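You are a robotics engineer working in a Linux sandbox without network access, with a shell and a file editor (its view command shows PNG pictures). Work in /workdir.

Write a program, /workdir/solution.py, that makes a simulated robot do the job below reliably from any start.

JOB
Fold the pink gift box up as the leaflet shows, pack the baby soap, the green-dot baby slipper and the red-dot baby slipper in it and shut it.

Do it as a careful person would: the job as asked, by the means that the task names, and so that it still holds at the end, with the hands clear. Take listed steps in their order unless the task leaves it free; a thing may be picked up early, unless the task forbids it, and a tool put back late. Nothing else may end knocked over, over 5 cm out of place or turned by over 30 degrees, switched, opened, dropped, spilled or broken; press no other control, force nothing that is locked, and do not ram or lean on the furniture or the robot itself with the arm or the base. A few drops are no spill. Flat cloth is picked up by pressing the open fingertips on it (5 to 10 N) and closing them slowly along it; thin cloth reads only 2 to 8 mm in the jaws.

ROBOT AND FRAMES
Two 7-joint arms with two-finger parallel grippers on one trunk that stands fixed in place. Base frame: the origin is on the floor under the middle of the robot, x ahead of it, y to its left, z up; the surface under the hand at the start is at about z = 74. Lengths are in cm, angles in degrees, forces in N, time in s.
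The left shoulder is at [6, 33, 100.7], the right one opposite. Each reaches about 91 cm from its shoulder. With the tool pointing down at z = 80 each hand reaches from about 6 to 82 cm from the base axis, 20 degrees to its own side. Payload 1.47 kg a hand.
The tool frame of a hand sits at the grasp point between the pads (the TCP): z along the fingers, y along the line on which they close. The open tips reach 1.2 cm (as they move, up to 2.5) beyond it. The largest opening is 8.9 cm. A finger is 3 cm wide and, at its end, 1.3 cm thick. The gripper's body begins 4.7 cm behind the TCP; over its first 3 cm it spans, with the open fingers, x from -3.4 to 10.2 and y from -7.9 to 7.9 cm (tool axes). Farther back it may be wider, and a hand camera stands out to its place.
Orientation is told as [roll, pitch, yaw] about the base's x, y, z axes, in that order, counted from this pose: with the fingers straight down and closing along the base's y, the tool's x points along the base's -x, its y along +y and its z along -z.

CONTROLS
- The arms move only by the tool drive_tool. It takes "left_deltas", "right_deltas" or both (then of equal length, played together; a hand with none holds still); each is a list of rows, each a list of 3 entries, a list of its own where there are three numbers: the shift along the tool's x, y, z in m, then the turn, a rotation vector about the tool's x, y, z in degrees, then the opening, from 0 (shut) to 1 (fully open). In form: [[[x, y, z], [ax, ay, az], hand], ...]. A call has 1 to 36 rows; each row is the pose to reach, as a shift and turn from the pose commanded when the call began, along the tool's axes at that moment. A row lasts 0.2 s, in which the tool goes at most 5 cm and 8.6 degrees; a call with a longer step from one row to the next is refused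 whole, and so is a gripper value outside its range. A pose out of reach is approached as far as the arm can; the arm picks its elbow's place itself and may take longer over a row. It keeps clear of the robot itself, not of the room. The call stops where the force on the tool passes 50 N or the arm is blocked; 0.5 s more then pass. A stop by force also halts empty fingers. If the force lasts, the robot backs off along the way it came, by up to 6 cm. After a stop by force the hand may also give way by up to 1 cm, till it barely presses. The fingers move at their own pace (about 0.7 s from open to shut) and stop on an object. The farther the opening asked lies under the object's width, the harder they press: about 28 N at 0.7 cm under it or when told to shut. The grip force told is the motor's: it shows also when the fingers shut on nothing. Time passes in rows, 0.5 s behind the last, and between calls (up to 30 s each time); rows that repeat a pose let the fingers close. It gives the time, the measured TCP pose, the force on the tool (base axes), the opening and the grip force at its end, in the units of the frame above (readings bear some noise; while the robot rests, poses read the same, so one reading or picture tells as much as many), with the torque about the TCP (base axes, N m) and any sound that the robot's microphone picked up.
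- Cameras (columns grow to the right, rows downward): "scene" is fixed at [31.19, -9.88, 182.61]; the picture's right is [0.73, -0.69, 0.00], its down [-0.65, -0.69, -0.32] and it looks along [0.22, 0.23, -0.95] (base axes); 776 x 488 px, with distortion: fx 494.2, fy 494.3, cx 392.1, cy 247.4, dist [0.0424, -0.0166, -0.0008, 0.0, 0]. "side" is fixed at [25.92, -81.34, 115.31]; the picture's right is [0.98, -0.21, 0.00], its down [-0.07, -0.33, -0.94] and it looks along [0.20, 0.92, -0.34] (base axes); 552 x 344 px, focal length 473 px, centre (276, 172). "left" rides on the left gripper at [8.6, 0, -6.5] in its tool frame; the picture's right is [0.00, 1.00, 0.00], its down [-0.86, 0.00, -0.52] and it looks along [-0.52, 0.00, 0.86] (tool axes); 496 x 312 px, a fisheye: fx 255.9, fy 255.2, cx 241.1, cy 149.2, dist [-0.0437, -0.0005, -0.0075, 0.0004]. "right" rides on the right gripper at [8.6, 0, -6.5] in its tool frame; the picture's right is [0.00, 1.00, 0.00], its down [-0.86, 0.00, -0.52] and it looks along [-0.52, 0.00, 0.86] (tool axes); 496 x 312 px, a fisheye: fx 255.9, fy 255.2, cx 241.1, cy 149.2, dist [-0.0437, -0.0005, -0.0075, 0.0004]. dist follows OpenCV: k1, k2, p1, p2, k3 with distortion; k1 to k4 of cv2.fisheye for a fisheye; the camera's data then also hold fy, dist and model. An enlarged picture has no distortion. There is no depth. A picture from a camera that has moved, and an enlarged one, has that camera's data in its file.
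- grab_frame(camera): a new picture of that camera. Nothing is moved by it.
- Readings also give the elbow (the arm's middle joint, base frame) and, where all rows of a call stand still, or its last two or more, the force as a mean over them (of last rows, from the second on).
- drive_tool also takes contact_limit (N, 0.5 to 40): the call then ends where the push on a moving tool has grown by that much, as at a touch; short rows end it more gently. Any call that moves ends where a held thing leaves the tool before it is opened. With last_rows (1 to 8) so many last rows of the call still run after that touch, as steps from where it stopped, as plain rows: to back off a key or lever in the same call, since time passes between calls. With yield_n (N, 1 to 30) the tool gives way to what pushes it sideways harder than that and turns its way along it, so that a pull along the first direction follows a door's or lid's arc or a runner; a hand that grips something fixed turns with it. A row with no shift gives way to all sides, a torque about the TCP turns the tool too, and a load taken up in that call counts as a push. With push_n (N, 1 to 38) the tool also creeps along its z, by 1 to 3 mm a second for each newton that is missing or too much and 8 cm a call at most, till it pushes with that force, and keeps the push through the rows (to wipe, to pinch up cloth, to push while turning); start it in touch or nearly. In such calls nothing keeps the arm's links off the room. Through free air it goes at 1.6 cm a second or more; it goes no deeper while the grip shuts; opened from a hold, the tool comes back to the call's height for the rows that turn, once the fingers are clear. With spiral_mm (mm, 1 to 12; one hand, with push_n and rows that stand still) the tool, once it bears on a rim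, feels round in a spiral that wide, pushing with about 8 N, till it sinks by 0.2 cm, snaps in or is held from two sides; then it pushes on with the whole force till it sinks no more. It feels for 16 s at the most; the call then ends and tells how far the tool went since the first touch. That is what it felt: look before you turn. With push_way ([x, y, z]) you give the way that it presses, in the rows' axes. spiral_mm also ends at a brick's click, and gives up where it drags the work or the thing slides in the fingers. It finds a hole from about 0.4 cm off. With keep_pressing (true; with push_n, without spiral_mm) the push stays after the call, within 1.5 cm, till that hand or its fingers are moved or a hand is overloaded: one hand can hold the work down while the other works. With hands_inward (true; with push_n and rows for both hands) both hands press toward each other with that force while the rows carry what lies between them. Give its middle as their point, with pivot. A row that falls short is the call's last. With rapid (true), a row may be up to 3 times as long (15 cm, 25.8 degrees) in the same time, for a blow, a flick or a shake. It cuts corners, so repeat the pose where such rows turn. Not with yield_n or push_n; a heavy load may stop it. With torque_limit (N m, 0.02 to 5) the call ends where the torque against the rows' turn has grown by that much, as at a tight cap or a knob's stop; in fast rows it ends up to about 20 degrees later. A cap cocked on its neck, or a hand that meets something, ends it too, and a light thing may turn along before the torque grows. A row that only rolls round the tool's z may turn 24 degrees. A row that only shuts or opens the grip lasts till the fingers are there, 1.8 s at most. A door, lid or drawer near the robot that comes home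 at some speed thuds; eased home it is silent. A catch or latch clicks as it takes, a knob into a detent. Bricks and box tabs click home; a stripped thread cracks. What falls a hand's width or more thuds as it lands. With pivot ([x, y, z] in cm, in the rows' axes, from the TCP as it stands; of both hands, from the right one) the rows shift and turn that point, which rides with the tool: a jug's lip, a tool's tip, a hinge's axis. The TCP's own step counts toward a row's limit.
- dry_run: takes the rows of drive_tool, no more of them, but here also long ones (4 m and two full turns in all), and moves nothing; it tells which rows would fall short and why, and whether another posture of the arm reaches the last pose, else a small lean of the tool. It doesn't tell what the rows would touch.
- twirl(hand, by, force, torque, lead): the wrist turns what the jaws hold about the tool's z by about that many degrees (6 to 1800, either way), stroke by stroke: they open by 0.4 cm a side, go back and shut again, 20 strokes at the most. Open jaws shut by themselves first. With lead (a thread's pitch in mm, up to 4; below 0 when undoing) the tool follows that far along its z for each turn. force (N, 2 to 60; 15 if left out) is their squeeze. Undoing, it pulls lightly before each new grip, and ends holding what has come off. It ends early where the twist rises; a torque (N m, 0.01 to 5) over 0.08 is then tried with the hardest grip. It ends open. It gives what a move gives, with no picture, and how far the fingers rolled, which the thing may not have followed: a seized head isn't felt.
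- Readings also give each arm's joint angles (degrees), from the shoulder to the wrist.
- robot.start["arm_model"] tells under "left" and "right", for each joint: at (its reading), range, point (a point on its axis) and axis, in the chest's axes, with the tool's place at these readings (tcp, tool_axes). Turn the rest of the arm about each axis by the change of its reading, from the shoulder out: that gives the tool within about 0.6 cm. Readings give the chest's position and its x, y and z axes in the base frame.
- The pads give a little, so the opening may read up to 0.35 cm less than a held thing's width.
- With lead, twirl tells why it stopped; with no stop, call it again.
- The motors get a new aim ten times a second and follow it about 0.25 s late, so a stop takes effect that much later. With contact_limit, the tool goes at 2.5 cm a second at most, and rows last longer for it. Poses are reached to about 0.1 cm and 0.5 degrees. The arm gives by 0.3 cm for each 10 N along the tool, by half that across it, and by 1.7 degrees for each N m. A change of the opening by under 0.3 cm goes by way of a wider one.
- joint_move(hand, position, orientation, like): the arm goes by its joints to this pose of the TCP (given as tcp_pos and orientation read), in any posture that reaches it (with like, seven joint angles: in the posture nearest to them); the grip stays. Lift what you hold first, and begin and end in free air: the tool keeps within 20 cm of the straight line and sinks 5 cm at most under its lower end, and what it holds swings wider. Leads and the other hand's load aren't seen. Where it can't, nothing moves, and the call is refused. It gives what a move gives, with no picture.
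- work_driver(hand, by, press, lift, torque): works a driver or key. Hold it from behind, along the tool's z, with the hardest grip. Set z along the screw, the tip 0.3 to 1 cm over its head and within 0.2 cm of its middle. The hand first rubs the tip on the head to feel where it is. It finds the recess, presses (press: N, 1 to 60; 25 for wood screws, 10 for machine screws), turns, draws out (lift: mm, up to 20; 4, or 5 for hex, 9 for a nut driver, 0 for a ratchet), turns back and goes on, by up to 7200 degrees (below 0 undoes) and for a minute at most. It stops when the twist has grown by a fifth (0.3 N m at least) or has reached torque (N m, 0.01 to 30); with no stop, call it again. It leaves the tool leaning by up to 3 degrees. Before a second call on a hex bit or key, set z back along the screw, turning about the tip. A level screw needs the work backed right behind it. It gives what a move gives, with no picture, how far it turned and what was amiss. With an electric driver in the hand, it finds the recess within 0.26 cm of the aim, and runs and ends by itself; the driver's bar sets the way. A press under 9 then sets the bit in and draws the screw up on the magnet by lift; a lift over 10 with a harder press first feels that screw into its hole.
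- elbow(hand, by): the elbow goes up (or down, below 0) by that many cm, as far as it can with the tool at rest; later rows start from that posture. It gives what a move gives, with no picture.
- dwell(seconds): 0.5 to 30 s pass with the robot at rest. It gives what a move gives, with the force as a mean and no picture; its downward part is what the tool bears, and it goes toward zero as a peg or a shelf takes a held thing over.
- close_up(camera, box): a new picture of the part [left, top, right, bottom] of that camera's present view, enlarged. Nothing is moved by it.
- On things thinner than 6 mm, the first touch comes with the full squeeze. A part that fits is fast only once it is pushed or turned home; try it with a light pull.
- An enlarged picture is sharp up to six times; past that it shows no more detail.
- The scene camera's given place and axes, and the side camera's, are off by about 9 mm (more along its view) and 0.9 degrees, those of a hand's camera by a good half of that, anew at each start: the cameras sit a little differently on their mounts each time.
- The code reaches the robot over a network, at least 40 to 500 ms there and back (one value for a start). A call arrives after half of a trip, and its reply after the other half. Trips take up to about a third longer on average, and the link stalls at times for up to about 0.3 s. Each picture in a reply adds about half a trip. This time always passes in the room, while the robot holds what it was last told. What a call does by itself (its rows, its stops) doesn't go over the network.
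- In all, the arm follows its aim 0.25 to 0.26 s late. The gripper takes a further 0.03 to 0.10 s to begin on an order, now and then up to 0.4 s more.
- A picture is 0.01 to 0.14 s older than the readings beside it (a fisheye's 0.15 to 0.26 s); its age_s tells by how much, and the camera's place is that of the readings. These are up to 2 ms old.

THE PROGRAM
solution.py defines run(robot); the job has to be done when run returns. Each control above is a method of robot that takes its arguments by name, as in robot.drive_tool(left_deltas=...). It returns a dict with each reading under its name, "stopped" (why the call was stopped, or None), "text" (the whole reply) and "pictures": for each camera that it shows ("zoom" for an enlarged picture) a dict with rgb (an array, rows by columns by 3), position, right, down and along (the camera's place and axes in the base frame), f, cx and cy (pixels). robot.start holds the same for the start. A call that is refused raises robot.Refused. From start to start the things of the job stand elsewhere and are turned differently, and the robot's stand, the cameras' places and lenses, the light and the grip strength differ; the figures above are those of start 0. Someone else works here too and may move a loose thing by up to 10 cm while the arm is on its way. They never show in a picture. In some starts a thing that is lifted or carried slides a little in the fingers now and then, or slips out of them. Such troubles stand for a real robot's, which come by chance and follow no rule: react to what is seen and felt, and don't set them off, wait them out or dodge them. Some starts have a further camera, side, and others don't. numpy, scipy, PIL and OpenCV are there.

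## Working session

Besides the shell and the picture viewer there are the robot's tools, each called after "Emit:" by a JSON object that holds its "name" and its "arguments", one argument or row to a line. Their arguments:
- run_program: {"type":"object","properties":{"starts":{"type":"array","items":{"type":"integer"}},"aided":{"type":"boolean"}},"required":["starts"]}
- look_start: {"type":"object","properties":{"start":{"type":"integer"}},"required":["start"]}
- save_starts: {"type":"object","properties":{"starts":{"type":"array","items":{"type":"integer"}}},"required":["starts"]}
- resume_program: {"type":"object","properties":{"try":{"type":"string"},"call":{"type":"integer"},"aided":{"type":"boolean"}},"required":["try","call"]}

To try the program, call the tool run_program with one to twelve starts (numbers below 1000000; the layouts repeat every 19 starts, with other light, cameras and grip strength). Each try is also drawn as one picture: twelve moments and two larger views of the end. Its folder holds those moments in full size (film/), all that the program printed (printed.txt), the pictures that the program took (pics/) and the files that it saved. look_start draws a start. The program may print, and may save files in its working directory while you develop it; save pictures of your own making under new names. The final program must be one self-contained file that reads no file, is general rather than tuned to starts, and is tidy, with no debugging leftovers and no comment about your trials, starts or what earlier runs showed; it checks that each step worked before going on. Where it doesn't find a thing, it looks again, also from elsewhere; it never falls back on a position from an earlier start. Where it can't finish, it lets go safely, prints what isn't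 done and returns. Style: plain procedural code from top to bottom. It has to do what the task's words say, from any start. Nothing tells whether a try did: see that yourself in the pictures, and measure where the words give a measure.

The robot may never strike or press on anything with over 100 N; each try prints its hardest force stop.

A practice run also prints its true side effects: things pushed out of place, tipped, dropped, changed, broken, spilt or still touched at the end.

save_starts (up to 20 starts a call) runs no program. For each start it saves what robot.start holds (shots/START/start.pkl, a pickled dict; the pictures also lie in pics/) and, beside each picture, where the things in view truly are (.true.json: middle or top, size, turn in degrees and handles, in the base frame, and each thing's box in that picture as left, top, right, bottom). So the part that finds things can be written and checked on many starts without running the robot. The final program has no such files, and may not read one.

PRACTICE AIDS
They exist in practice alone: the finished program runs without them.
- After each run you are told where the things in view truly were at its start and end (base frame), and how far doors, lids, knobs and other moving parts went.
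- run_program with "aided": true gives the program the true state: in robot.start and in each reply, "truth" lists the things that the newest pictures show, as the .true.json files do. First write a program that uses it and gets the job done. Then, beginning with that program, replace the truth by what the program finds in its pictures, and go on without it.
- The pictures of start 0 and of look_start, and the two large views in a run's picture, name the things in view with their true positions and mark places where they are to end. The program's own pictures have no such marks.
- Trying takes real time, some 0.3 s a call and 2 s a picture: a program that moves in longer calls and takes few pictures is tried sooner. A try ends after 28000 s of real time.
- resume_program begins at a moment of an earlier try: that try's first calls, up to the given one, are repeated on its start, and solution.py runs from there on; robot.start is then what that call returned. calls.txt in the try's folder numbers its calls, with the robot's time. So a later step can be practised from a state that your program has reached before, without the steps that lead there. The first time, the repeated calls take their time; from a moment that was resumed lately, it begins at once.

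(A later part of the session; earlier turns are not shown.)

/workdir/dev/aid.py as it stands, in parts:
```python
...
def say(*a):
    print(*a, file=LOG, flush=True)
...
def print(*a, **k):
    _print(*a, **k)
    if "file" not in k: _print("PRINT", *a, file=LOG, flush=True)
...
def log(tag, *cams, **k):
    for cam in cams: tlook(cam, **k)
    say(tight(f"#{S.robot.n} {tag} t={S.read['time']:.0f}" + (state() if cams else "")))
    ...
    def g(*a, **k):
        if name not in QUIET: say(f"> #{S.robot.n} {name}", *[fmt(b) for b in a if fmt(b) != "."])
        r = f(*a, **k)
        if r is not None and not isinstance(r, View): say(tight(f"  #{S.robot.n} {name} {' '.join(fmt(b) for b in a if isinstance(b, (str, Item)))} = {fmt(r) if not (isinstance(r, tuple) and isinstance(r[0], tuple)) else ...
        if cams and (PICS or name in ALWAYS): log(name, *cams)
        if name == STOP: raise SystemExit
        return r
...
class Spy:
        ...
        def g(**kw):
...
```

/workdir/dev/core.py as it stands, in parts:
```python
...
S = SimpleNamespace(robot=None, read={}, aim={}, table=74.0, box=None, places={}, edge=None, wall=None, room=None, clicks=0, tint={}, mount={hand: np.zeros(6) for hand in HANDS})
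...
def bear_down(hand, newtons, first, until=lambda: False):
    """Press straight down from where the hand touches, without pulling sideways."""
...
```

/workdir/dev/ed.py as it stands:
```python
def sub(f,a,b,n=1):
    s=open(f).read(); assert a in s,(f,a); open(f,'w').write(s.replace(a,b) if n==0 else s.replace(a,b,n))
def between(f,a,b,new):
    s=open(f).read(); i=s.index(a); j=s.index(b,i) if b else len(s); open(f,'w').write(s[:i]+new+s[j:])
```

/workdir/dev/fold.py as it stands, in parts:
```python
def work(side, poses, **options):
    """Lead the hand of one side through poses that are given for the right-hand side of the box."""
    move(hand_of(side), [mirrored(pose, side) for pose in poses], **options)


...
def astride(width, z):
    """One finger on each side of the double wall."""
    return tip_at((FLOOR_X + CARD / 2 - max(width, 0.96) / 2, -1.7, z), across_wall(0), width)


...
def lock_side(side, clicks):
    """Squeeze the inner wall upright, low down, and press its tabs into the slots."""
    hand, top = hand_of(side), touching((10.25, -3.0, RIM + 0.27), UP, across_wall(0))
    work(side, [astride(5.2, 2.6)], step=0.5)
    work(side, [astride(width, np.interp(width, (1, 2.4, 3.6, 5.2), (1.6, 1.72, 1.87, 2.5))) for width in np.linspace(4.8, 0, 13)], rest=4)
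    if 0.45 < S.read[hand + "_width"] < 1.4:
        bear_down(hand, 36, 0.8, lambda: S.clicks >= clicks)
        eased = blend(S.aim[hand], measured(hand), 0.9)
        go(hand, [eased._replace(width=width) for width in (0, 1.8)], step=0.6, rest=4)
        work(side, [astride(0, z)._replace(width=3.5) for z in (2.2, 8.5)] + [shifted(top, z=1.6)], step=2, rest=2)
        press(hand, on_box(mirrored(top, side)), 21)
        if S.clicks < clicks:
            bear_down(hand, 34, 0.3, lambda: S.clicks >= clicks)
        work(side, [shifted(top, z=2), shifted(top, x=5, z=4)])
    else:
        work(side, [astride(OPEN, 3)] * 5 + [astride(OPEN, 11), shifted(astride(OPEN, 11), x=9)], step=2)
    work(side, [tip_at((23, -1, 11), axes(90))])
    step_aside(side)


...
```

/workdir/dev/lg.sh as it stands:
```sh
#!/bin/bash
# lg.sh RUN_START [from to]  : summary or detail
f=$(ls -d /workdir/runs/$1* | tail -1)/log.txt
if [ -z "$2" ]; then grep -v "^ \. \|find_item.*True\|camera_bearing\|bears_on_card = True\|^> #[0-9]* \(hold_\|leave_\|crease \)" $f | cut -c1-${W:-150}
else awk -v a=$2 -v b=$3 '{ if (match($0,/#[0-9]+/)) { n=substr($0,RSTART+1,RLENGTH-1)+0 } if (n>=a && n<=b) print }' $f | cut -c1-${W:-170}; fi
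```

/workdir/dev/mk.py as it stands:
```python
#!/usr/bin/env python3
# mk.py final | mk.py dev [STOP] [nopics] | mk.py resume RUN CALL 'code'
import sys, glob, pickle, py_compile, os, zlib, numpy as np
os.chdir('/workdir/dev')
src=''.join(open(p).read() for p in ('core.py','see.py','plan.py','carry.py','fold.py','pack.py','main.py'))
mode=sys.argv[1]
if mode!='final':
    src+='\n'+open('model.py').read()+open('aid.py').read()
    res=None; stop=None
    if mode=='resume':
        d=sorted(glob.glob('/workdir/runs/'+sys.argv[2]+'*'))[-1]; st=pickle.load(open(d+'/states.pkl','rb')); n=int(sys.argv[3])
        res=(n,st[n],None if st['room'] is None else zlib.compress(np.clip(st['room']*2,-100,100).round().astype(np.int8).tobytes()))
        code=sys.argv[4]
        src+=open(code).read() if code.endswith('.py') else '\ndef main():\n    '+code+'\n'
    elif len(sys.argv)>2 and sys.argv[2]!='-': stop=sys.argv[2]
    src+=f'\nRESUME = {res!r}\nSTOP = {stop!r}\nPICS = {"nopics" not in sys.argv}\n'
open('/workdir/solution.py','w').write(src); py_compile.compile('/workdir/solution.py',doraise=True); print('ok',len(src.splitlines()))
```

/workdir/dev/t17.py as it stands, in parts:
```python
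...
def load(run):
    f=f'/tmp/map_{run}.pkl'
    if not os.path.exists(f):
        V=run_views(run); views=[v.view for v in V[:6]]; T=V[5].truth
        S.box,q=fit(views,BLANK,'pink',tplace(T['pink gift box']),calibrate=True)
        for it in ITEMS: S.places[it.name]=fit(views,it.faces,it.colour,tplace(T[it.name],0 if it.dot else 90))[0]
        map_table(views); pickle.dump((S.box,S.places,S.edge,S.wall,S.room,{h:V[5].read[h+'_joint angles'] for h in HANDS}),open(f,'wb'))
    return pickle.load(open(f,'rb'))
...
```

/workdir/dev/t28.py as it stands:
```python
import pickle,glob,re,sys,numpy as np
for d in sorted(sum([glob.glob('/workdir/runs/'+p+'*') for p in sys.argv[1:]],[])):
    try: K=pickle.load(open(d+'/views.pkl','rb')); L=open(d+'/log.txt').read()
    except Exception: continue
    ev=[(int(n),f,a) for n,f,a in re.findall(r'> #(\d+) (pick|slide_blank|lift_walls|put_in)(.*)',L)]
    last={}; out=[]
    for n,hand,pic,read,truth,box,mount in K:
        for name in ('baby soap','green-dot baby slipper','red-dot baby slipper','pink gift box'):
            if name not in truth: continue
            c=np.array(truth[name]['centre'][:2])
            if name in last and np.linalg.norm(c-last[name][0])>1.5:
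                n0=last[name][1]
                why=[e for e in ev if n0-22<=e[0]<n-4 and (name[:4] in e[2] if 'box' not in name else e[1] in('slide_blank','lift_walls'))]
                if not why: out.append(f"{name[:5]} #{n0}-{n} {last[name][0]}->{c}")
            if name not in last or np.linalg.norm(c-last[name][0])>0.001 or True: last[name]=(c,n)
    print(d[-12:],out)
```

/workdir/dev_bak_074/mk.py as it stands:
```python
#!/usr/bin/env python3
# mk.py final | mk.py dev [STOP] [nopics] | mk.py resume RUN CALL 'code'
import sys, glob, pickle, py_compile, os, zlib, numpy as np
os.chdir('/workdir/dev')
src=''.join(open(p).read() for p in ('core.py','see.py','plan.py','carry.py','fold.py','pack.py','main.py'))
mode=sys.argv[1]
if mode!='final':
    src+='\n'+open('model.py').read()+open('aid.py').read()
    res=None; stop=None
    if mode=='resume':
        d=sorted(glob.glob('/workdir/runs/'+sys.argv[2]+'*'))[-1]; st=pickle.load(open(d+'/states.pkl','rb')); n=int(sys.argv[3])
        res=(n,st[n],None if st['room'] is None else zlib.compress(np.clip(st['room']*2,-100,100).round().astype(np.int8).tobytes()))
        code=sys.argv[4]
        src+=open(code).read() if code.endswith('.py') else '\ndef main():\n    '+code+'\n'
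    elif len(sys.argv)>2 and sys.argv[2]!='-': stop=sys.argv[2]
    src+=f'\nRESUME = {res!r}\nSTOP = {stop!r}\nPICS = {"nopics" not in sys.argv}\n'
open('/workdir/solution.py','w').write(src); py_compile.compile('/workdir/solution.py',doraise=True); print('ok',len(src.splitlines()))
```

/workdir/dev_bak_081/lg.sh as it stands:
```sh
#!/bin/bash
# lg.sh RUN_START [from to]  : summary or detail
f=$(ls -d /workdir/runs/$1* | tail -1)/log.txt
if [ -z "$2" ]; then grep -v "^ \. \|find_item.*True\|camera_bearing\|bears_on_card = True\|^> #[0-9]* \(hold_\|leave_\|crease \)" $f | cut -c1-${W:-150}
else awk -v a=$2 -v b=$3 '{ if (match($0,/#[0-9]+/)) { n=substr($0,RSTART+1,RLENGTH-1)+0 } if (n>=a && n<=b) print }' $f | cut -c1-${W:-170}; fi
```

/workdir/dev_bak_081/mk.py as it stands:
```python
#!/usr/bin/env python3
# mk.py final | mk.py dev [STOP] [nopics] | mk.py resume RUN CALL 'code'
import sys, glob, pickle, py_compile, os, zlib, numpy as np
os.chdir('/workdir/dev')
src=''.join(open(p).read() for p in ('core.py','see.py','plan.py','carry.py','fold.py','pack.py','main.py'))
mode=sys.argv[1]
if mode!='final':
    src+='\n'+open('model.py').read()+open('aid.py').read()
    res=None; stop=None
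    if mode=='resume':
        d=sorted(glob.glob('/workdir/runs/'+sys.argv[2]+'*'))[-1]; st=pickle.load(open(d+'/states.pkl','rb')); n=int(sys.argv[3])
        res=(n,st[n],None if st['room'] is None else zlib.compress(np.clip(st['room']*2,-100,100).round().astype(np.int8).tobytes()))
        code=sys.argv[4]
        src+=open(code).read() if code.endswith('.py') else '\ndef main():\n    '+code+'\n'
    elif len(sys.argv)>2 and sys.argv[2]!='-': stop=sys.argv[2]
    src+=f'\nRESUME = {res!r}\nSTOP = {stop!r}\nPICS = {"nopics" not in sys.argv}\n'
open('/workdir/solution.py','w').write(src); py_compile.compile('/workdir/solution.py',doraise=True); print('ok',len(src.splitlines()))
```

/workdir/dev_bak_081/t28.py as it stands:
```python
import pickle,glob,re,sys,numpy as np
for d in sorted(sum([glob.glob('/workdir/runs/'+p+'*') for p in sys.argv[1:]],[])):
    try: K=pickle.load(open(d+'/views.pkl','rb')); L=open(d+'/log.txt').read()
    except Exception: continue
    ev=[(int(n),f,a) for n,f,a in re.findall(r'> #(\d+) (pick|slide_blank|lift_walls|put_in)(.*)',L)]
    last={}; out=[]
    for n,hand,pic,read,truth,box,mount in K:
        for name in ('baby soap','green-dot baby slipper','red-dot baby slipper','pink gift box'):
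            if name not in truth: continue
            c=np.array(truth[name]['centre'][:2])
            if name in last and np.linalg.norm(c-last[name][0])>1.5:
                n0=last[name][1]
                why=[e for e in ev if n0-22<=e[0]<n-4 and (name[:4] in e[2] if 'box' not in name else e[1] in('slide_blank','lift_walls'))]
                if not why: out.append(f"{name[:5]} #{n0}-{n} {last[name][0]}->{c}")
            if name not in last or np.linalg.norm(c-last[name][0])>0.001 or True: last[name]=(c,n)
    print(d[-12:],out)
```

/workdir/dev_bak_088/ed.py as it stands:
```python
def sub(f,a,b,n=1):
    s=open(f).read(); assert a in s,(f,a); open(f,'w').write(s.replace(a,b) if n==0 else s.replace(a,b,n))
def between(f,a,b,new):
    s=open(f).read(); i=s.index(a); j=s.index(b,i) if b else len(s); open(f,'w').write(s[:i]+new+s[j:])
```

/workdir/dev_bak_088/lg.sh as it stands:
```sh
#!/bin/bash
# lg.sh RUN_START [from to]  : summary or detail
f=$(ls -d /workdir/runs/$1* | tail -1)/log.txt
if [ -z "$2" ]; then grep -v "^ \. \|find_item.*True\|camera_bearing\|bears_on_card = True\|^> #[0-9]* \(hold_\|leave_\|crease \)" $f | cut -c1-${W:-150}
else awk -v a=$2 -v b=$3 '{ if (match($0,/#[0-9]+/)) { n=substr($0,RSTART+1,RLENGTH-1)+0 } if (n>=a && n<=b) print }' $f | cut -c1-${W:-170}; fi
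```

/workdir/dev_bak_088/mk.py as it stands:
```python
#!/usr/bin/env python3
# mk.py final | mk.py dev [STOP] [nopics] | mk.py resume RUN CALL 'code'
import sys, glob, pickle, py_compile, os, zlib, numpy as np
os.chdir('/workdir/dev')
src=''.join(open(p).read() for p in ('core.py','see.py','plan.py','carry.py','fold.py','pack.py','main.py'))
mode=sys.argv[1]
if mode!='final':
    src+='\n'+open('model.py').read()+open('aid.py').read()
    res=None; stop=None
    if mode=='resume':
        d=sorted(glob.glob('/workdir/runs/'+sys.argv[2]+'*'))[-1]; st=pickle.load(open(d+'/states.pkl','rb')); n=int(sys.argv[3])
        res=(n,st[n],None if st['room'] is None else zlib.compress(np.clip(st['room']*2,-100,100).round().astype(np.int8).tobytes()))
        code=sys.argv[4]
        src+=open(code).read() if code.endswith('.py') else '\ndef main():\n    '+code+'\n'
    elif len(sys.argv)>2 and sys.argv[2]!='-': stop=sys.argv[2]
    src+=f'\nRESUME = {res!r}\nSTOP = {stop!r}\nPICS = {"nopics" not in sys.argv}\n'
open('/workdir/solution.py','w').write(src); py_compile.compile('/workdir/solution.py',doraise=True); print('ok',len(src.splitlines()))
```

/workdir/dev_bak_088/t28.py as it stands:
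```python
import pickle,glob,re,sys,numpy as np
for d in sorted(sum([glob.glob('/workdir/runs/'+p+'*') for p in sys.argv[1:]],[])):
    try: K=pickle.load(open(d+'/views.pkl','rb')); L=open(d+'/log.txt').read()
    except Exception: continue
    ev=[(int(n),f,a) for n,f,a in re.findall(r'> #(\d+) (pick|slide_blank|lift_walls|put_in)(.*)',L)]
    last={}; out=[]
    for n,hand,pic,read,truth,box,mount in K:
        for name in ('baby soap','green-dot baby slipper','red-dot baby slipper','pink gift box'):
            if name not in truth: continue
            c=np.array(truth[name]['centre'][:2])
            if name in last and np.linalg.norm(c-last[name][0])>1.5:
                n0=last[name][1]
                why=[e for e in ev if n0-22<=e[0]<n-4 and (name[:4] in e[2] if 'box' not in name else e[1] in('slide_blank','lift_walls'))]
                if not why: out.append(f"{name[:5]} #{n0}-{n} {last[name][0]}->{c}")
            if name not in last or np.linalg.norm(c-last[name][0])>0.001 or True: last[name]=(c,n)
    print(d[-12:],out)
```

```bash
cd /workdir/dev; n=$(grep "roll_side -1" ../runs/088_start189/log.txt | head -1 | sed 's/> #\([0-9]*\).*/\1/'); ./lg.sh 088_start189 $n $((n+60)) | sed 's/ j\[.*//' | cut -c1-130 | head -70; python3 t28.py 088 | cut -c1-200
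```

```text
 . #258 drive t=677 L[-22.03 -1.99 17. ] F[0. -0. 0.1] w0.0
> #258 roll_side -1
 . #259 joint t=680 L[-24.35 -2.2 14.87] F[0.1 0.4 0.7] w0.0
 . #260 drive t=681 L[-21.85 -2.11 6.54] F[0.2 -0.3 0.2] w0.0
 . #261 drive t=685 L[-14.79 -2.15 9.32] F[-1.5 -0.9 0.3] w7.23
 . #262 drive t=689 L[-8.92 -1.37 6.3 ] F[-1.4 0. 1.9] w5.64
 . #263 drive t=692 L[-9.37 -1.91 6.52] F[0.4 -0. 2. ] w3.23
 . #264 drive t=693 L[-9.45 -1.92 5.8 ] F[-0.2 -1.5 3.8] w3.23
 . #265 drive t=697 L[-8.61 -1.92 3.15] F[1.1 -0.2 1.5] w4.83
 . #266 drive t=698 L[-8.38 -1.77 2.59] F[0.6 -1.5 1.2] w5.24
 . #267 drive t=702 L[-10.1 -1.62 1.88] F[4.3 0.4 8.3] w2.17
 . #268 drive t=707 L[-15.52 -1.74 10.79] F[-0.1 1.1 -0.6] w8.89
 . #269 drive t=708 L[-23.08 -0.91 10.95] F[-0.2 -1. 0.9] w0.0
 . #270 drive t=710 L[-24.2 -2.03 16.61] F[0.6 -0.3 0.2] w0.0
 . #271 joint t=712 L[-22.01 -2.02 17. ] F[-0.5 -0.2 -0.1] w0.0
 . #272 drive t=714 L[-22.02 -2.03 17.01] F[-0.4 -0.3 0. ] w0.0
 . #273 joint t=716 L[-15.63 -1.43 13.97] F[-1.1 0.9 -0.7] w0.0
 . #274 drive t=719 L[-12.02 -1.97 4.04] F[0.5 0.1 0.7] w8.88
 . #275 drive t=722 L[-8.11 -1.87 6.81] F[-0.6 -0.2 -0.5] w8.88
 . #276 dwell t=726 L[-8.13 -1.85 6.83] F[-0.4 -0.1 -0.4] w8.88
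 #276 bears_on_card left = True
 . #277 drive t=732 L[-8.39 -1.85 4.45] F[-0.1 -0.7 0.1] w5.28
 . #278 drive t=733 L[-8.37 -1.75 2.61] F[-1.2 1. 0.9] w5.26
 . #279 drive t=738 L[-10.06 -1.58 1.89] F[2.9 -1.3 12.1] w1.94
 . #280 drive t=742 L[-15.4 -1.72 11.02] F[0.9 0.1 0.9] w8.89
 . #281 drive t=743 L[-23. -1.12 11.2 ] F[-0.1 -0.4 0.2] w0.0
 . #282 drive t=745 L[-24.12 -1.94 16.7 ] F[-0.8 -0.4 0.8] w0.0
 . #283 joint t=748 L[-22.04 -1.99 16.98] F[0.5 1.1 -0.7] w0.0
 . #284 drive t=749 L[-22.01 -2.01 17. ] F[-0.2 0.3 0.2] w0.0
 . #285 joint t=752 L[-15.62 -1.44 13.94] F[-0.4 0.7 -0.5] w0.0
 . #286 drive t=754 L[-12.2 -1.94 4.05] F[0.2 0.3 0.3] w8.88
 . #287 drive t=757 L[-8.09 -1.85 6.81] F[-1.3 -1. -0.2] w8.88
 . #288 dwell t=761 L[-8.09 -1.84 6.81] F[-0.5 -0.3 -0.2] w8.88
 #288 bears_on_card left = True
 . #289 drive t=766 L[-8.36 -1.94 4.56] F[-0.8 0.2 0.3] w5.21
 . #290 drive t=768 L[-8.41 -1.73 2.5 ] F[-1. 1.8 -0.8] w5.21
 . #291 drive t=773 L[-10.48 -1.62 1.79] F[0.2 -0.7 6.3] w0.98
 . #292 drive t=775 L[-10.51 -1.61 1.51] F[-0.4 -4.8 21.6] w0.98
  !! #292 heard click, click
 . #293 drive t=778 L[-10.46 -1.7 1.39] F[-0.1 -0. 0.2] w1.74
 . #294 drive t=780 L[-10.25 -1.69 8.55] F[0. -0.1 0. ] w0.01
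 . #295 drive t=782 L[-10.26 -1.7 7.06] F[-0.1 -0.1 0.1] w0.01
 . #296 drive t=784 L[-10.14 -1.64 6.88] F[-1.2 -4.7 17.2] w0.01
 . #297 drive t=786 L[-10.17 -1.65 6.89] F[0.1 0.4 17.7] w0.01
 . #298 drive t=787 L[-10.14 -1.64 6.8 ] F[-0.5 -1.5 22.2] w0.01
 . #299 drive t=789 L[-15.41 -1.6 10.97] F[0.3 -0.3 0. ] w0.01
 . #300 drive t=790 L[-22.98 -0.83 11.02] F[0. 0.5 0.1] w0.01
 . #301 drive t=792 L[-24.13 -1.94 16.63] F[-0.2 0.3 0.5] w0.01
 . #302 joint t=795 L[-22.07 -1.97 16.94] F[0.4 -0.4 -0.6] w0.01
 . #303 drive t=796 L[-22.06 -1.97 16.97] F[-0.1 -0.3 0. ] w0.01
#304 roll_side t=796 box[-0.1 -0.2 0.2] 0/0 back=89 front=86 Lbear=90 Lfear=90 Linner=86 Louter=90 Ltop=93 Rbear=90 Rfear=90 Rinne
> #304 leave_lid 1
 . #305 drive t=800 R[16.94 2.05 22.05] F[0.2 -0.6 -0.8] w5.01
 . #306 drive t=801 R[17.68 -1.95 20.01] F[0.2 -0.6 -0.3] w5.01
 . #307 joint t=803 R[22.04 -2.01 17.19] F[0.4 1.2 0.2] w5.01
 . #308 drive t=805 R[21.99 -1.98 17. ] F[0. 0.3 0.2] w0.02
> #308 pack baby 
 . #309 joint t=810 L[-29.01 15.15 13.91] F[-0.1 0.1 0. ] w0.01
> #309 pick left baby  9
 #309 camera_bearing left = -30.04
 . #310 joint t=813 L[-29.79 15.1 13.85] F[-0.3 0.5 -0.2] w0.01
 #312 fit soap = (61.56 39.07 -120.17) 0.74
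 #312 find_item baby = True
 #312 camera_bearing left = -30.17
 . #313 joint t=818 L[-29.55 14.56 13.94] F[-0.6 0.3 -0.7] w0.01
 . #314 drive t=819 L[-29.61 14.83 6.64] F[-0.3 -0.3 0.7] w8.87
 #316 fit soap = (61.73 38.89 -120.54) 0.82
 . #317 drive t=823 L[-29.41 14.85 5.07] F[0.1 -0.4 -0.5] w7.41
 . #318 drive t=825 L[-29.41 14.87 1.58] F[-0.2 -0.1 0.1] w7.41
088_start136 []
088_start153 ['baby  #348-394 [46.4  0. ]->[46.9  2.8]', 'green #348-394 [47.   5.6]->[47.1  8.5]', 'pink  #348-394 [46.7  0. ]->[47.2  2.9]']
088_start171 []
088_start173 []
088_start177 []
088_start179 ['baby  #357-403 [47.2 -0.4]->[47.7  1.6]', 'green #357-403 [47.3  5. ]->[47.3  7. ]', 'pink  #357-403 [47.  -0.5]->[47.4  1.4]']
088_start180 []
088_start182 ['baby  #320-366 [47.4  9.6]->[48.1 11.2]', 'green #320-366 [47.7 15. ]->[48.2 16.6]', 'pink  #320-366 [47.5  9.3]->[48.1 10.9]']
088_start185 ['baby  #319-365 [46.5 -0.4]->[47.1  1.3]', 'green #319-365 [47.1  4.8]->[47.4  6.6]', 'pink  #319-365 [46.8 -0.6]->[47.3  1.1]']
088_start186 ['baby  #347-393 [47.5  0.5]->[47.7  2. ]', 'green #347-393 [47.6  5.9]->[47.7  7.4]', 'pink  #347-393 [47.5  0.2]->[47.7  1.7]']
088_start188 ['baby  #336-382 [48.2  9.5]->[48.5 11. ]', 'green #336-382 [48.2 14.9]->[48.4 16.4]', 'pink  #336-382 [48.   9.4]->[48.3 10.9]']
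088_start189 ['baby  #389-435 [47.7 10. ]->[48.6 11.3]']
```

```bash
cd /workdir/dev; grep -o "left_gripper_force[^,]*" -m1 ../runs/088_start189/calls.txt | head -2; cat > x2.py <<'E'
def main():
    side=-1; hand='left'; clicks=S.clicks+2
    L=lambda t:log(t,'scene',P=(-10,0,4),half=8)
    L('astride')
    work(side, [astride(width, np.interp(width, (1, 2.4, 3.6, 5.2), (1.9, 1.75, 1.87, 2.5))) for width in np.linspace(4.8, 0, 13)], rest=4); L('squeezed'); say(S.read['left_gripper_force'])
    if S.read['left_width']>1.4:
        work(side,[astride(0,2.3)],step=0.2,rest=4); L('lifted')
    bear_down(hand, 36, 0.8, lambda: S.clicks >= clicks); L('pushed')
E
python3 mk.py resume 088_start189 266 x2.py; python3 - <<'E'
import pickle,glob,re
for d in sorted(glob.glob('/workdir/runs/088*'))+sorted(glob.glob('/workdir/runs/082*')):
    st=pickle.load(open(d+'/states.pkl','rb')); g={'left':0,'right':0}
    for n in range(100,260,3):
        if n in st:
            r=pickle.loads(st[n])['read']
            for h in g: g[h]=max(g[h],r[h+'_gripper_force'])
    print(d[-12:],g,end=' | ')
E
```

```text
ok 1465
088_start136 {'left': 25.6, 'right': 25.8} | 088_start153 {'left': 17.6, 'right': 18.0} | 088_start171 {'left': 19.7, 'right': 19.7} | 088_start173 {'left': 19.6, 'right': 17.8} | 088_start177 {'left': 23.4, 'right': 24.5} | 088_start179 {'left': 25.4, 'right': 26.0} | 088_start180 {'left': 27.5, 'right': 25.6} | 088_start182 {'left': 27.9, 'right': 27.5} | 088_start185 {'left': 27.7, 'right': 25.5} | 088_start186 {'left': 22.6, 'right': 22.7} | 088_start188 {'left': 28.1, 'right': 25.7} | 088_start189 {'left': 17.6, 'right': 17.8} | 082_start137 {'left': 25.5, 'right': 25.7} | 082_start141 {'left': 26.3, 'right': 25.4} | 082_start144 {'left': 25.7, 'right': 25.6} | 082_start153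 {'left': 17.8, 'right': 19.9} | 082_start155 {'left': 25.5, 'right': 25.5} | 082_start157 {'left': 25.8, 'right': 25.6} | 082_start159 {'left': 21.7, 'right': 24.1} | 082_start162 {'left': 25.5, 'right': 25.7} | 082_start164 {'left': 27.7, 'right': 25.8} | 082_start165 {'left': 28.3, 'right': 25.6} | 082_start168 {'left': 27.6, 'right': 25.5} | 082_start170 {'left': 28.0, 'right': 25.8} | 
```

Emit:
{"name": "resume_program", "arguments": {
  "try": "088_start189",
  "call": 266,
  "aided": true
}}

```text
start 189: the program ran to its end; ended at 696 s after 9 calls; force stops 0; side effects: gift lid is still touched; gift right dust is still touched; gift left side is still touched; gift left inner is still touched; picture: runs/089_start189/film.png
truly, at the start (base frame, cm): pink gift box middle [41.9, 11.7, 74.1], turned -77.0 degrees; baby soap middle [59.7, 35.9, 75.2], turned -25.0 degrees; pink gift box inside top [42.3, 11.8, 74.3], turned -77.0 degrees; green-dot baby slipper middle [47.3, 39.6, 75.6], turned -163.0 degrees; red-dot baby slipper middle [40.7, -23.5, 75.6], turned -109.0 degrees; pink gift box right back ear middle [53.8, 0.9, 74.1], turned to 0.0 degrees (shut 90.0, open 0.0); pink gift box right outer wall middle [45.1, -1.8, 74.1], turned to 0.0 degrees (shut 90.0, open 0.0); pink gift box right wall top middle [45.8, -5.1, 74.1], turned to 0.0 degrees (shut 90.0, open 0.0); pink gift box right inner wall middle [46.6, -8.4, 74.1], turned to 0.0 degrees (shut 90.0, open 0.0); pink gift box right lid wing middle [62.5, 4.3, 74.1], turned to 0.0 degrees (shut 90.0, open 0.0); pink gift box right front ear middle [36.1, -3.2, 74.1], turned to -0.0 degrees (shut 90.0, open 0.0); pink gift box back wall middle [50.9, 13.8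, 74.1], turned to -0.0 degrees (shut 90.0, open 0.0); pink gift box lid middle [59.7, 15.9, 74.1], turned to -0.0 degrees (shut 90.0, open 0.0); pink gift box front wall middle [33.0, 9.6, 74.1], turned to 0.0 degrees (shut 90.0, open 0.0); pink gift box left wall top middle [38.0, 28.5, 74.1], turned to 0.0 degrees (shut 90.0, open 0.0); pink gift box left outer wall middle [38.7, 25.3, 74.1], turned to 0.0 degrees (shut 90.0, open 0.0)
truly, at the end (base frame, cm): pink gift box middle [46.7, 9.5, 74.1], turned -90.0 degrees; baby soap middle [62.1, 38.7, 75.2], turned -30.0 degrees; pink gift box inside top [47.1, 9.5, 74.3], turned -90.0 degrees; green-dot baby slipper middle [47.2, 43.6, 75.6], turned -90.0 degrees; red-dot baby slipper middle [40.7, -23.5, 75.6], turned -109.0 degrees; pink gift box left front ear middle [43.1, 20.0, 77.3], turned to 89.6 degrees (shut 90.0, open 0.0); pink gift box left inner wall middle [46.7, 19.7, 77.3], turned to 99.2 degrees (shut 90.0, open 0.0); pink gift box left outer wall middle [46.7, 20.3, 77.2], turned to 89.9 degrees (shut 90.0, open 0.0); pink gift box left wall top middle [46.7, 20.0, 80.3], turned to 81.2 degrees (shut 90.0, open 0.0); pink gift box right lid wing middle [53.1, -2.5, 86.4], turned to 0.1 degrees (shut 90.0, open 0.0); pink gift box left back ear middle [50.2, 20.0, 77.2], turned to 89.6 degrees (shut 90.0, open 0.0); pink gift box lid middle [53.1, 9.5, 86.2], turned to 2.1 degrees (shut 90.0, open 0.0); pink gift box tuck flap middle [53.1, 9.5, 94.9], turned to -0.0 degrees (shut 90.0, open 0.0); pink gift box front wall middle [40.4, 9.5, 77.2], turned to 85.9 degrees (shut 90.0, open 0.0); pink gift box right wall top middle [46.7, -1.0, 80.3], turned to 84.8 degrees (shut 90.0, open 0.0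); pink gift box left lid wing middle [53.1, 21.5, 86.4], turned to -0.2 degrees (shut 90.0, open 0.0)
truly, parts that move: pink gift box right back ear turns from 90 (shut) to 0 (open) degrees: 0 at the start, -22.8 to 140.4 on the way, 89.5 at the end; pink gift box right outer wall turns from 90 (shut) to 0 (open) degrees: 0 at the start, 0 to 90.4 on the way, 89.5 at the end; pink gift box right wall top turns from 90 (shut) to 0 (open) degrees: 0 at the start, -0.2 to 99 on the way, 84.8 at the end; pink gift box right inner wall turns from 90 (shut) to 0 (open) degrees: 0 at the start, 0 to 108.7 on the way, 94.5 at the end; pink gift box right lid wing turns from 90 (shut) to 0 (open) degrees: 0 at the start, 0 to 1.6 on the way, 0.1 at the end; pink gift box right front ear turns from 90 (shut) to 0 (open) degrees: -0 at the start, -23 to 142.6 on the way, 89.5 at the end; pink gift box back wall turns from 90 (shut) to 0 (open) degrees: -0 at the start, -0 to 145.9 on the way, 88.2 at the end; pink gift box lid turns from 90 (shut) to 0 (open) degrees: -0 at the start, -0 to 9.6 on the way, 2.1 at the end
```

```bash
cd /workdir/dev; cat ../runs/089*/log.txt | sed 's/ Rbear.*//' | cut -c1-200
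```

```text
#268 astride t=681 box[0.1 -0.3 0.1] 1/0 back=88 front=86 Lbear=90 Lfear=90 Linner=35 Louter=90 Ltop=99 lid=2
 . #269 drive t=687 L[-10.25 -1.66 1.98] F[2.7 -0.4 6.1] w1.83 j[-76 -27 112 150 82 11 -38]
#270 squeezed t=687 box[-0.1 -0.3 0.1] 0/0 back=88 front=86 Lbear=90 Lfear=89 Linner=91 Louter=89 Ltop=78 lid=2
16.9
 . #271 drive t=690 L[-10.53 -1.75 2.19] F[-0.4 0.2 -0.9] w0.92 j[-74 -28 109 150 78 12 -34]
#272 lifted t=690 box[-0. -0.3 0.2] 0/0 back=88 front=86 Lbear=90 Lfear=90 Linner=109 Louter=90 Ltop=71 lid=2
 . #273 drive t=693 L[-10.49 -1.66 2.02] F[-1. -7.5 20.4] w0.92 j[-76 -27 112 150 81 11 -37]
 . #274 drive t=695 L[-10.51 -1.62 1.89] F[-1.2 -2.1 27. ] w0.97 j[-77 -27 113 150 84 10 -40]
  !! #274 heard click, click
#275 pushed t=695 box[-0. -0.3 0.1] 0/0 back=88 front=86 Lbear=90 Lfear=90 Linner=99 Louter=90 Ltop=81 lid=2
```

```bash
cd /workdir/dev; python3 - <<'E'
from ed import *
sub('fold.py','''(1.6, 1.72, 1.87, 2.5))) for width in np.linspace(4.8, 0, 13)], rest=4)
''','''(2.0, 1.75, 1.87, 2.5))) for width in np.linspace(4.8, 0, 13)], rest=4)
    for z in (2.4, 2.7):
        if S.read[hand + "_width"] > 1.15:
            work(side, [astride(0, z)], step=0.2, rest=4)
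''')
sub('fold.py','''"""Squeeze the inner wall upright, low down, and press its tabs into the slots."""''','''"""Squeeze the inner wall upright, lifting it where its tabs stick on the floor, and press the tabs into the slots."""''')
E
cat > x2.py <<'E'
def main():
    lock_side(-1,S.clicks+2); log('done','scene',P=(-10,0,4),half=8)
E
python3 mk.py resume 088_start189 266 x2.py
```

```text
ok 1462
```

Emit:
{"name": "resume_program", "arguments": {
  "try": "088_start189",
  "call": 266,
  "aided": true
}}

```text
start 189: the program ran to its end; ended at 711 s after 16 calls; force stops 0; side effects: gift lid is still touched; gift right dust is still touched; picture: runs/090_start189/film.png
truly, at the start (base frame, cm): pink gift box middle [41.9, 11.7, 74.1], turned -77.0 degrees; baby soap middle [59.7, 35.9, 75.2], turned -25.0 degrees; pink gift box inside top [42.3, 11.8, 74.3], turned -77.0 degrees; green-dot baby slipper middle [47.3, 39.6, 75.6], turned -163.0 degrees; red-dot baby slipper middle [40.7, -23.5, 75.6], turned -109.0 degrees; pink gift box right back ear middle [53.8, 0.9, 74.1], turned to 0.0 degrees (shut 90.0, open 0.0); pink gift box right outer wall middle [45.1, -1.8, 74.1], turned to 0.0 degrees (shut 90.0, open 0.0); pink gift box right wall top middle [45.8, -5.1, 74.1], turned to 0.0 degrees (shut 90.0, open 0.0); pink gift box right inner wall middle [46.6, -8.4, 74.1], turned to 0.0 degrees (shut 90.0, open 0.0); pink gift box right lid wing middle [62.5, 4.3, 74.1], turned to 0.0 degrees (shut 90.0, open 0.0); pink gift box right front ear middle [36.1, -3.2, 74.1], turned to -0.0 degrees (shut 90.0, open 0.0); pink gift box back wall middle [50.9, 13.8, 74.1], turned to -0.0 degrees (shut 90.0, open 0.0); pink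 gift box lid middle [59.7, 15.9, 74.1], turned to -0.0 degrees (shut 90.0, open 0.0); pink gift box front wall middle [33.0, 9.6, 74.1], turned to 0.0 degrees (shut 90.0, open 0.0); pink gift box left wall top middle [38.0, 28.5, 74.1], turned to 0.0 degrees (shut 90.0, open 0.0); pink gift box left outer wall middle [38.7, 25.3, 74.1], turned to 0.0 degrees (shut 90.0, open 0.0)
truly, at the end (base frame, cm): pink gift box middle [46.7, 9.5, 74.2], turned -90.0 degrees; baby soap middle [62.1, 38.7, 75.2], turned -30.0 degrees; pink gift box inside top [47.1, 9.5, 74.3], turned -90.0 degrees; green-dot baby slipper middle [47.2, 43.6, 75.6], turned -90.0 degrees; red-dot baby slipper middle [40.7, -23.5, 75.6], turned -109.0 degrees; pink gift box right lid wing middle [53.1, -2.4, 86.4], turned to -0.0 degrees (shut 90.0, open 0.0); pink gift box lid middle [53.1, 9.5, 86.2], turned to 2.2 degrees (shut 90.0, open 0.0); pink gift box tuck flap middle [53.1, 9.5, 94.9], turned to -0.0 degrees (shut 90.0, open 0.0); pink gift box right wall top middle [46.7, -1.0, 80.3], turned to 84.8 degrees (shut 90.0, open 0.0); pink gift box right back ear middle [50.3, -1.0, 77.2], turned to 89.5 degrees (shut 90.0, open 0.0); pink gift box right inner wall middle [46.7, -0.6, 77.3], turned to 94.5 degrees (shut 90.0, open 0.0); pink gift box right outer wall middle [46.7, -1.3, 77.2], turned to 89.5 degrees (shut 90.0, open 0.0); pink gift box left lid wing middle [53.1, 21.5, 86.4], turned to -0.2 degrees (shut 90.0, open 0.0); pink gift box back wall middle [53.0, 9.5, 77.2], turned to 87.8 degrees (shut 90.0, open 0.0); pink gift box right front ear middle [43.1, -1.0, 77.3], turned to 89.5 degrees (shut 90.0, open 0.0); pink gift box left wall top middle [46.7, 20.0, 80.2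], turned to 91.7 degrees (shut 90.0, open 0.0)
truly, parts that move: pink gift box right back ear turns from 90 (shut) to 0 (open) degrees: 0 at the start, 0 to 89.5 on the way, 89.5 at the end; pink gift box right outer wall turns from 90 (shut) to 0 (open) degrees: 0 at the start, 0 to 89.5 on the way, 89.5 at the end; pink gift box right wall top turns from 90 (shut) to 0 (open) degrees: 0 at the start, 0 to 84.8 on the way, 84.8 at the end; pink gift box right inner wall turns from 90 (shut) to 0 (open) degrees: 0 at the start, 0 to 94.5 on the way, 94.5 at the end; pink gift box right lid wing turns from 90 (shut) to 0 (open) degrees: 0 at the start, -0.1 to 0.9 on the way, -0 at the end; pink gift box right front ear turns from 90 (shut) to 0 (open) degrees: -0 at the start, -0 to 89.5 on the way, 89.5 at the end; pink gift box back wall turns from 90 (shut) to 0 (open) degrees: -0 at the start, -0 to 88.2 on the way, 87.8 at the end; pink gift box lid turns from 90 (shut) to 0 (open) degrees: -0 at the start, -0 to 2.4 on the way, 2.2 at the end
```

```bash
cd /workdir/dev; cat ../runs/090*/log.txt | sed 's/ Rbear.*//' | cut -c1-200
```

```text
 . #267 drive t=682 L[-8.37 -1.81 2.55] F[1. -0.5 1.4] w5.23 j[-72 -30 110 149 76 13 -29]
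 . #268 drive t=687 L[-10.64 -1.74 2.03] F[-0.6 -0.8 4.1] w0.97 j[-75 -27 111 150 80 11 -36]
 . #269 drive t=689 L[-10.62 -1.71 1.84] F[-0.2 -7.2 24. ] w0.97 j[-77 -27 113 150 82 10 -38]
  !! #269 heard click, click
 . #270 drive t=692 L[-10.62 -1.69 1.73] F[-0.1 0.1 0.2] w1.74 j[-77 -27 113 150 83 10 -39]
 . #271 drive t=694 L[-10.25 -1.8 8.52] F[0.1 -0. -0.1] w0.01 j[-50 -34 81 153 61 25 -20]
 . #272 drive t=696 L[-10.26 -1.8 7.15] F[-0.3 -0.2 -0.9] w0.01 j[-53 -31 86 153 63 21 -22]
 . #273 drive t=698 L[-10.19 -1.63 6.88] F[-0.1 -5.6 17.3] w0.01 j[-55 -30 87 153 63 20 -22]
 . #274 drive t=700 L[-10.19 -1.63 6.86] F[0. -0.5 18.2] w0.01 j[-55 -30 88 153 64 19 -22]
 . #275 drive t=701 L[-10.18 -1.62 6.85] F[-1.3 0.7 19.7] w0.01 j[-55 -30 88 153 64 18 -22]
 . #276 drive t=703 L[-15.31 -1.74 11.06] F[0.4 0.2 0.2] w0.01 j[-46 -36 67 156 58 29 -27]
 . #277 drive t=704 L[-23.04 -1.05 11.03] F[-0.6 -0.6 -0.5] w0.01 j[-77 -24 76 138 30 52 -22]
 . #278 drive t=706 L[-24.19 -2.15 16.83] F[1.1 -0.1 0.9] w0.01 j[-69 -30 62 135 30 63 -26]
 . #279 joint t=709 L[-21.98 -1.99 16.94] F[0.4 0.3 0.1] w0.01 j[-6 -12 0 136 18 59 44]
 . #280 drive t=710 L[-22. -1.98 17.03] F[0.3 -0. 0.1] w0.01 j[-6 -12 0 136 18 59 44]
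#282 done t=710 box[-0. -0.3 0.2] 0/0 back=88 front=86 Lbear=90 Lfear=90 Linner=88 Louter=90 Ltop=92 lid=2
```

```bash
cd /workdir/dev; python3 mk.py final; python3 -c "import pyflakes" 2>&1; python3 -c "import black" 2>&1; awk '{n=length($0); if(n>120)a++; if(n>130)d++; if(n>140)b++; if(n>150)c++} END{print a,d,b,c}' ../solution.py; python3 - <<'E'
import ast,re,collections
src=open('/workdir/solution.py').read(); t=ast.parse(src)
names=collections.Counter(n.id for n in ast.walk(t) if isinstance(n,ast.Name) and isinstance(n.ctx,ast.Load))
for n in t.body:
    ds=[]
    if isinstance(n,(ast.FunctionDef,ast.ClassDef)): ds=[n.name]
    elif isinstance(n,ast.Assign): ds=[x.id for tg in n.targets for x in ast.walk(tg) if isinstance(x,ast.Name)]
    elif isinstance(n,(ast.Import,ast.ImportFrom)): ds=[(a.asname or a.name) for a in n.names]
    for d in ds:
        if not names[d]: print('unused',d)
for f in ast.walk(t):
    if isinstance(f,ast.FunctionDef):
        loads={n.id for n in ast.walk(f) if isinstance(n,ast.Name) and isinstance(n.ctx,ast.Load)}
        for a in f.args.args:
            if a.arg not in loads: print('arg',f.name,a.arg)
        for n in ast.walk(f):
            if isinstance(n,ast.Name) and isinstance(n.ctx,ast.Store) and n.id not in loads and n.id!='_': print('local',f.name,n.id)
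print([f.name for f in t.body if isinstance(f,ast.FunctionDef) and not ast.get_docstring(f)])
E
awk 'length($0)>140 {print FILENAME":"FNR": "length($0)}' core.py see.py plan.py carry.py fold.py pack.py main.py | tr '\n' ' '
```

```text
ok 1337
Traceback (most recent call last):
  File "<string>", line 1, in <module>
    import pyflakes
ModuleNotFoundError: No module named 'pyflakes'
Traceback (most recent call last):
  File "<string>", line 1, in <module>
    import black
ModuleNotFoundError: No module named 'black'
75 48 31 15
unused run
['vec', 'cs', 'turn', 'shifted', 'note', 'measured', 'force', 'angle_between', 'blend', 'wrapped', 'bearing_of', 'hand_of', 'wait', 'both_halves', 'sample', 'look', 'grown', 'search_blank', 'away_from', 'footprint', 'item_cells', 'cheapest', 'nearest_hand', 'holds_item', 'release', 'box_force', 'holds_card', 'swing', 'front_grip', 'leave_front', 'lid_grip', 'leave_lid', 'fold_box', 'pack', 'fold_tuck', 'fold_wing', 'on_lid_top', 'shut_box', 'run']
core.py:23: 178 core.py:136: 144 core.py:240: 145 see.py:25: 156 see.py:26: 158 see.py:30: 157 see.py:75: 141 see.py:82: 157 see.py:141: 152 see.py:196: 153 plan.py:4: 154 plan.py:6: 171 plan.py:69: 143 plan.py:95: 149 plan.py:112: 146 plan.py:122: 142 plan.py:131: 170 plan.py:135: 144 carry.py:11: 143 fold.py:112: 142 fold.py:124: 156 fold.py:145: 145 fold.py:202: 156 fold.py:216: 147 fold.py:255: 182 fold.py:257: 145 fold.py:283: 144 fold.py:286: 147 pack.py:115: 149 pack.py:122: 153 pack.py:152: 165 
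```

```bash
cd /workdir/dev; grep -H "PRINT" ../runs/0[5-8]*/log.txt | grep -v "folded, packed" | sed 's#../runs/##; s#/log.txt:PRINT##' | cut -c1-120 | awk '{k=$0; sub(/^[^ ]* /,"",k); a[substr(k,1,75)]=a[substr(k,1,75)] " " substr($1,1,3) "/" substr($1,10)} END{for(k in a) print k, "|", a[k]}' | cut -c1-220; echo; for f in ../runs/0{79,82,88}*/log.txt; do awk -v f=$f '/^> #/{h=$3" "$4" "$5} /left the tool/ && /!!/{print substr(f,9,12), $2, h}' $f; done | awk '{print $3}' | sort | uniq -c
```

```text
Stopped, as it found no way there; nothing moved. Not done: fold the box; p |  079/141
Trying again, as the left hand was stopped: stopped in row 8 (left hand): t |  074/124
Trying again, as the left hand was stopped: stopped in row 3 (left hand): t |  082/159
Trying again, as the right hand was stopped: stopped in row 13 (right hand) |  071/112
Trying again, as the left hand was stopped: stopped in row 21 (left hand):  |  074/124
Trying again, as the right hand was stopped: stopped in row 2 (right hand): |  074/116 082/137
Trying again, as the blank could not be slid: stopped in row 15 (right hand |  071/112
Stopped, as the baby soap could not be put into the box. Not done: pack the |  071/107
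Stopped, as the right hand was stopped: row 8 (row 8: the arm is stretched; |  069/17
Stopped, as an inner wall did not roll over. Not done: fold the box; pack t |  079/151
Trying again, as the left hand was stopped: stopped in row 5 (left hand): t |  079/135
Trying again, as the blank could not be slid: stopped in row 20 (left hand) |  071/98
Trying again, as the left arm was stopped: stopped (left hand): the arm was |  071/96
Stopped, as the left hand was stopped: stopped in row 3 (left hand): the he |  069/12
Stopped, as the front wall could not be lifted. Not done: fold the box; pac |  074/132
Stopped, as the left hand was stopped: row 8 (row 8: the arm is stretched;  |  071/97
Trying again, as the red-dot baby slipper is not under the hand. |  071/108 082/155
Stopped, as the blank, the soap and the two slippers were not all found. No |  071/102 074/125
Stopped, as the right hand was stopped: stopped in row 10 (right hand): the |  074/123
Stopped, as the left arm was stopped: stopped (left hand): the arm was bloc |  074/117
Stopped, as the right hand was stopped: row 12 (row 12: the arm is stretche |  069/10
Trying again, as the blank could not be slid: stopped in row 9 (right hand) |  068/3 071/98
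Trying again, as the green-dot baby slipper is not under the hand. |  082/137
Trying again, as the left hand was stopped: stopped in row 6 (left hand): t |  068/12
Trying again, as the left hand was stopped: stopped in row 2 (left hand): t |  082/137
Trying again, as the baby soap is not under the hand. |  071/96 079/139 079/142 082/144
Trying again, as the blank could not be slid: stopped in row 5 (left hand): |  071/112
Trying again, as the right hand was stopped: stopped in row 5 (right hand): |  071/108 074/116
Trying again, as the right hand was stopped: stopped in row 1 (right hand): |  079/144 082/144 082/144 082/144
Trying again, as the front wall could not be lifted. |  079/137 079/137 079/144
Stopped, as the tabs of an inner wall did not click into their slots. Not d |  074/128 079/136 082/153 082/159
Trying again, as the left hand was stopped: stopped in row 10 (left hand):  |  074/124
Stopped, as the left hand was stopped: stopped in row 18 (left hand): the a |  071/96
Trying again, as the baby soap has slipped in the fingers. |  071/107 071/107 071/107 071/107
Stopped, as the right hand was stopped: row 7 (row 7: the arm is stretched; |  069/3
Trying again, as the right hand was stopped: stopped in row 7 (right hand): |  074/124 082/137

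     14 hold_front
      4 pick
      3 prise_front
      1 put_in
     14 roll_side
```

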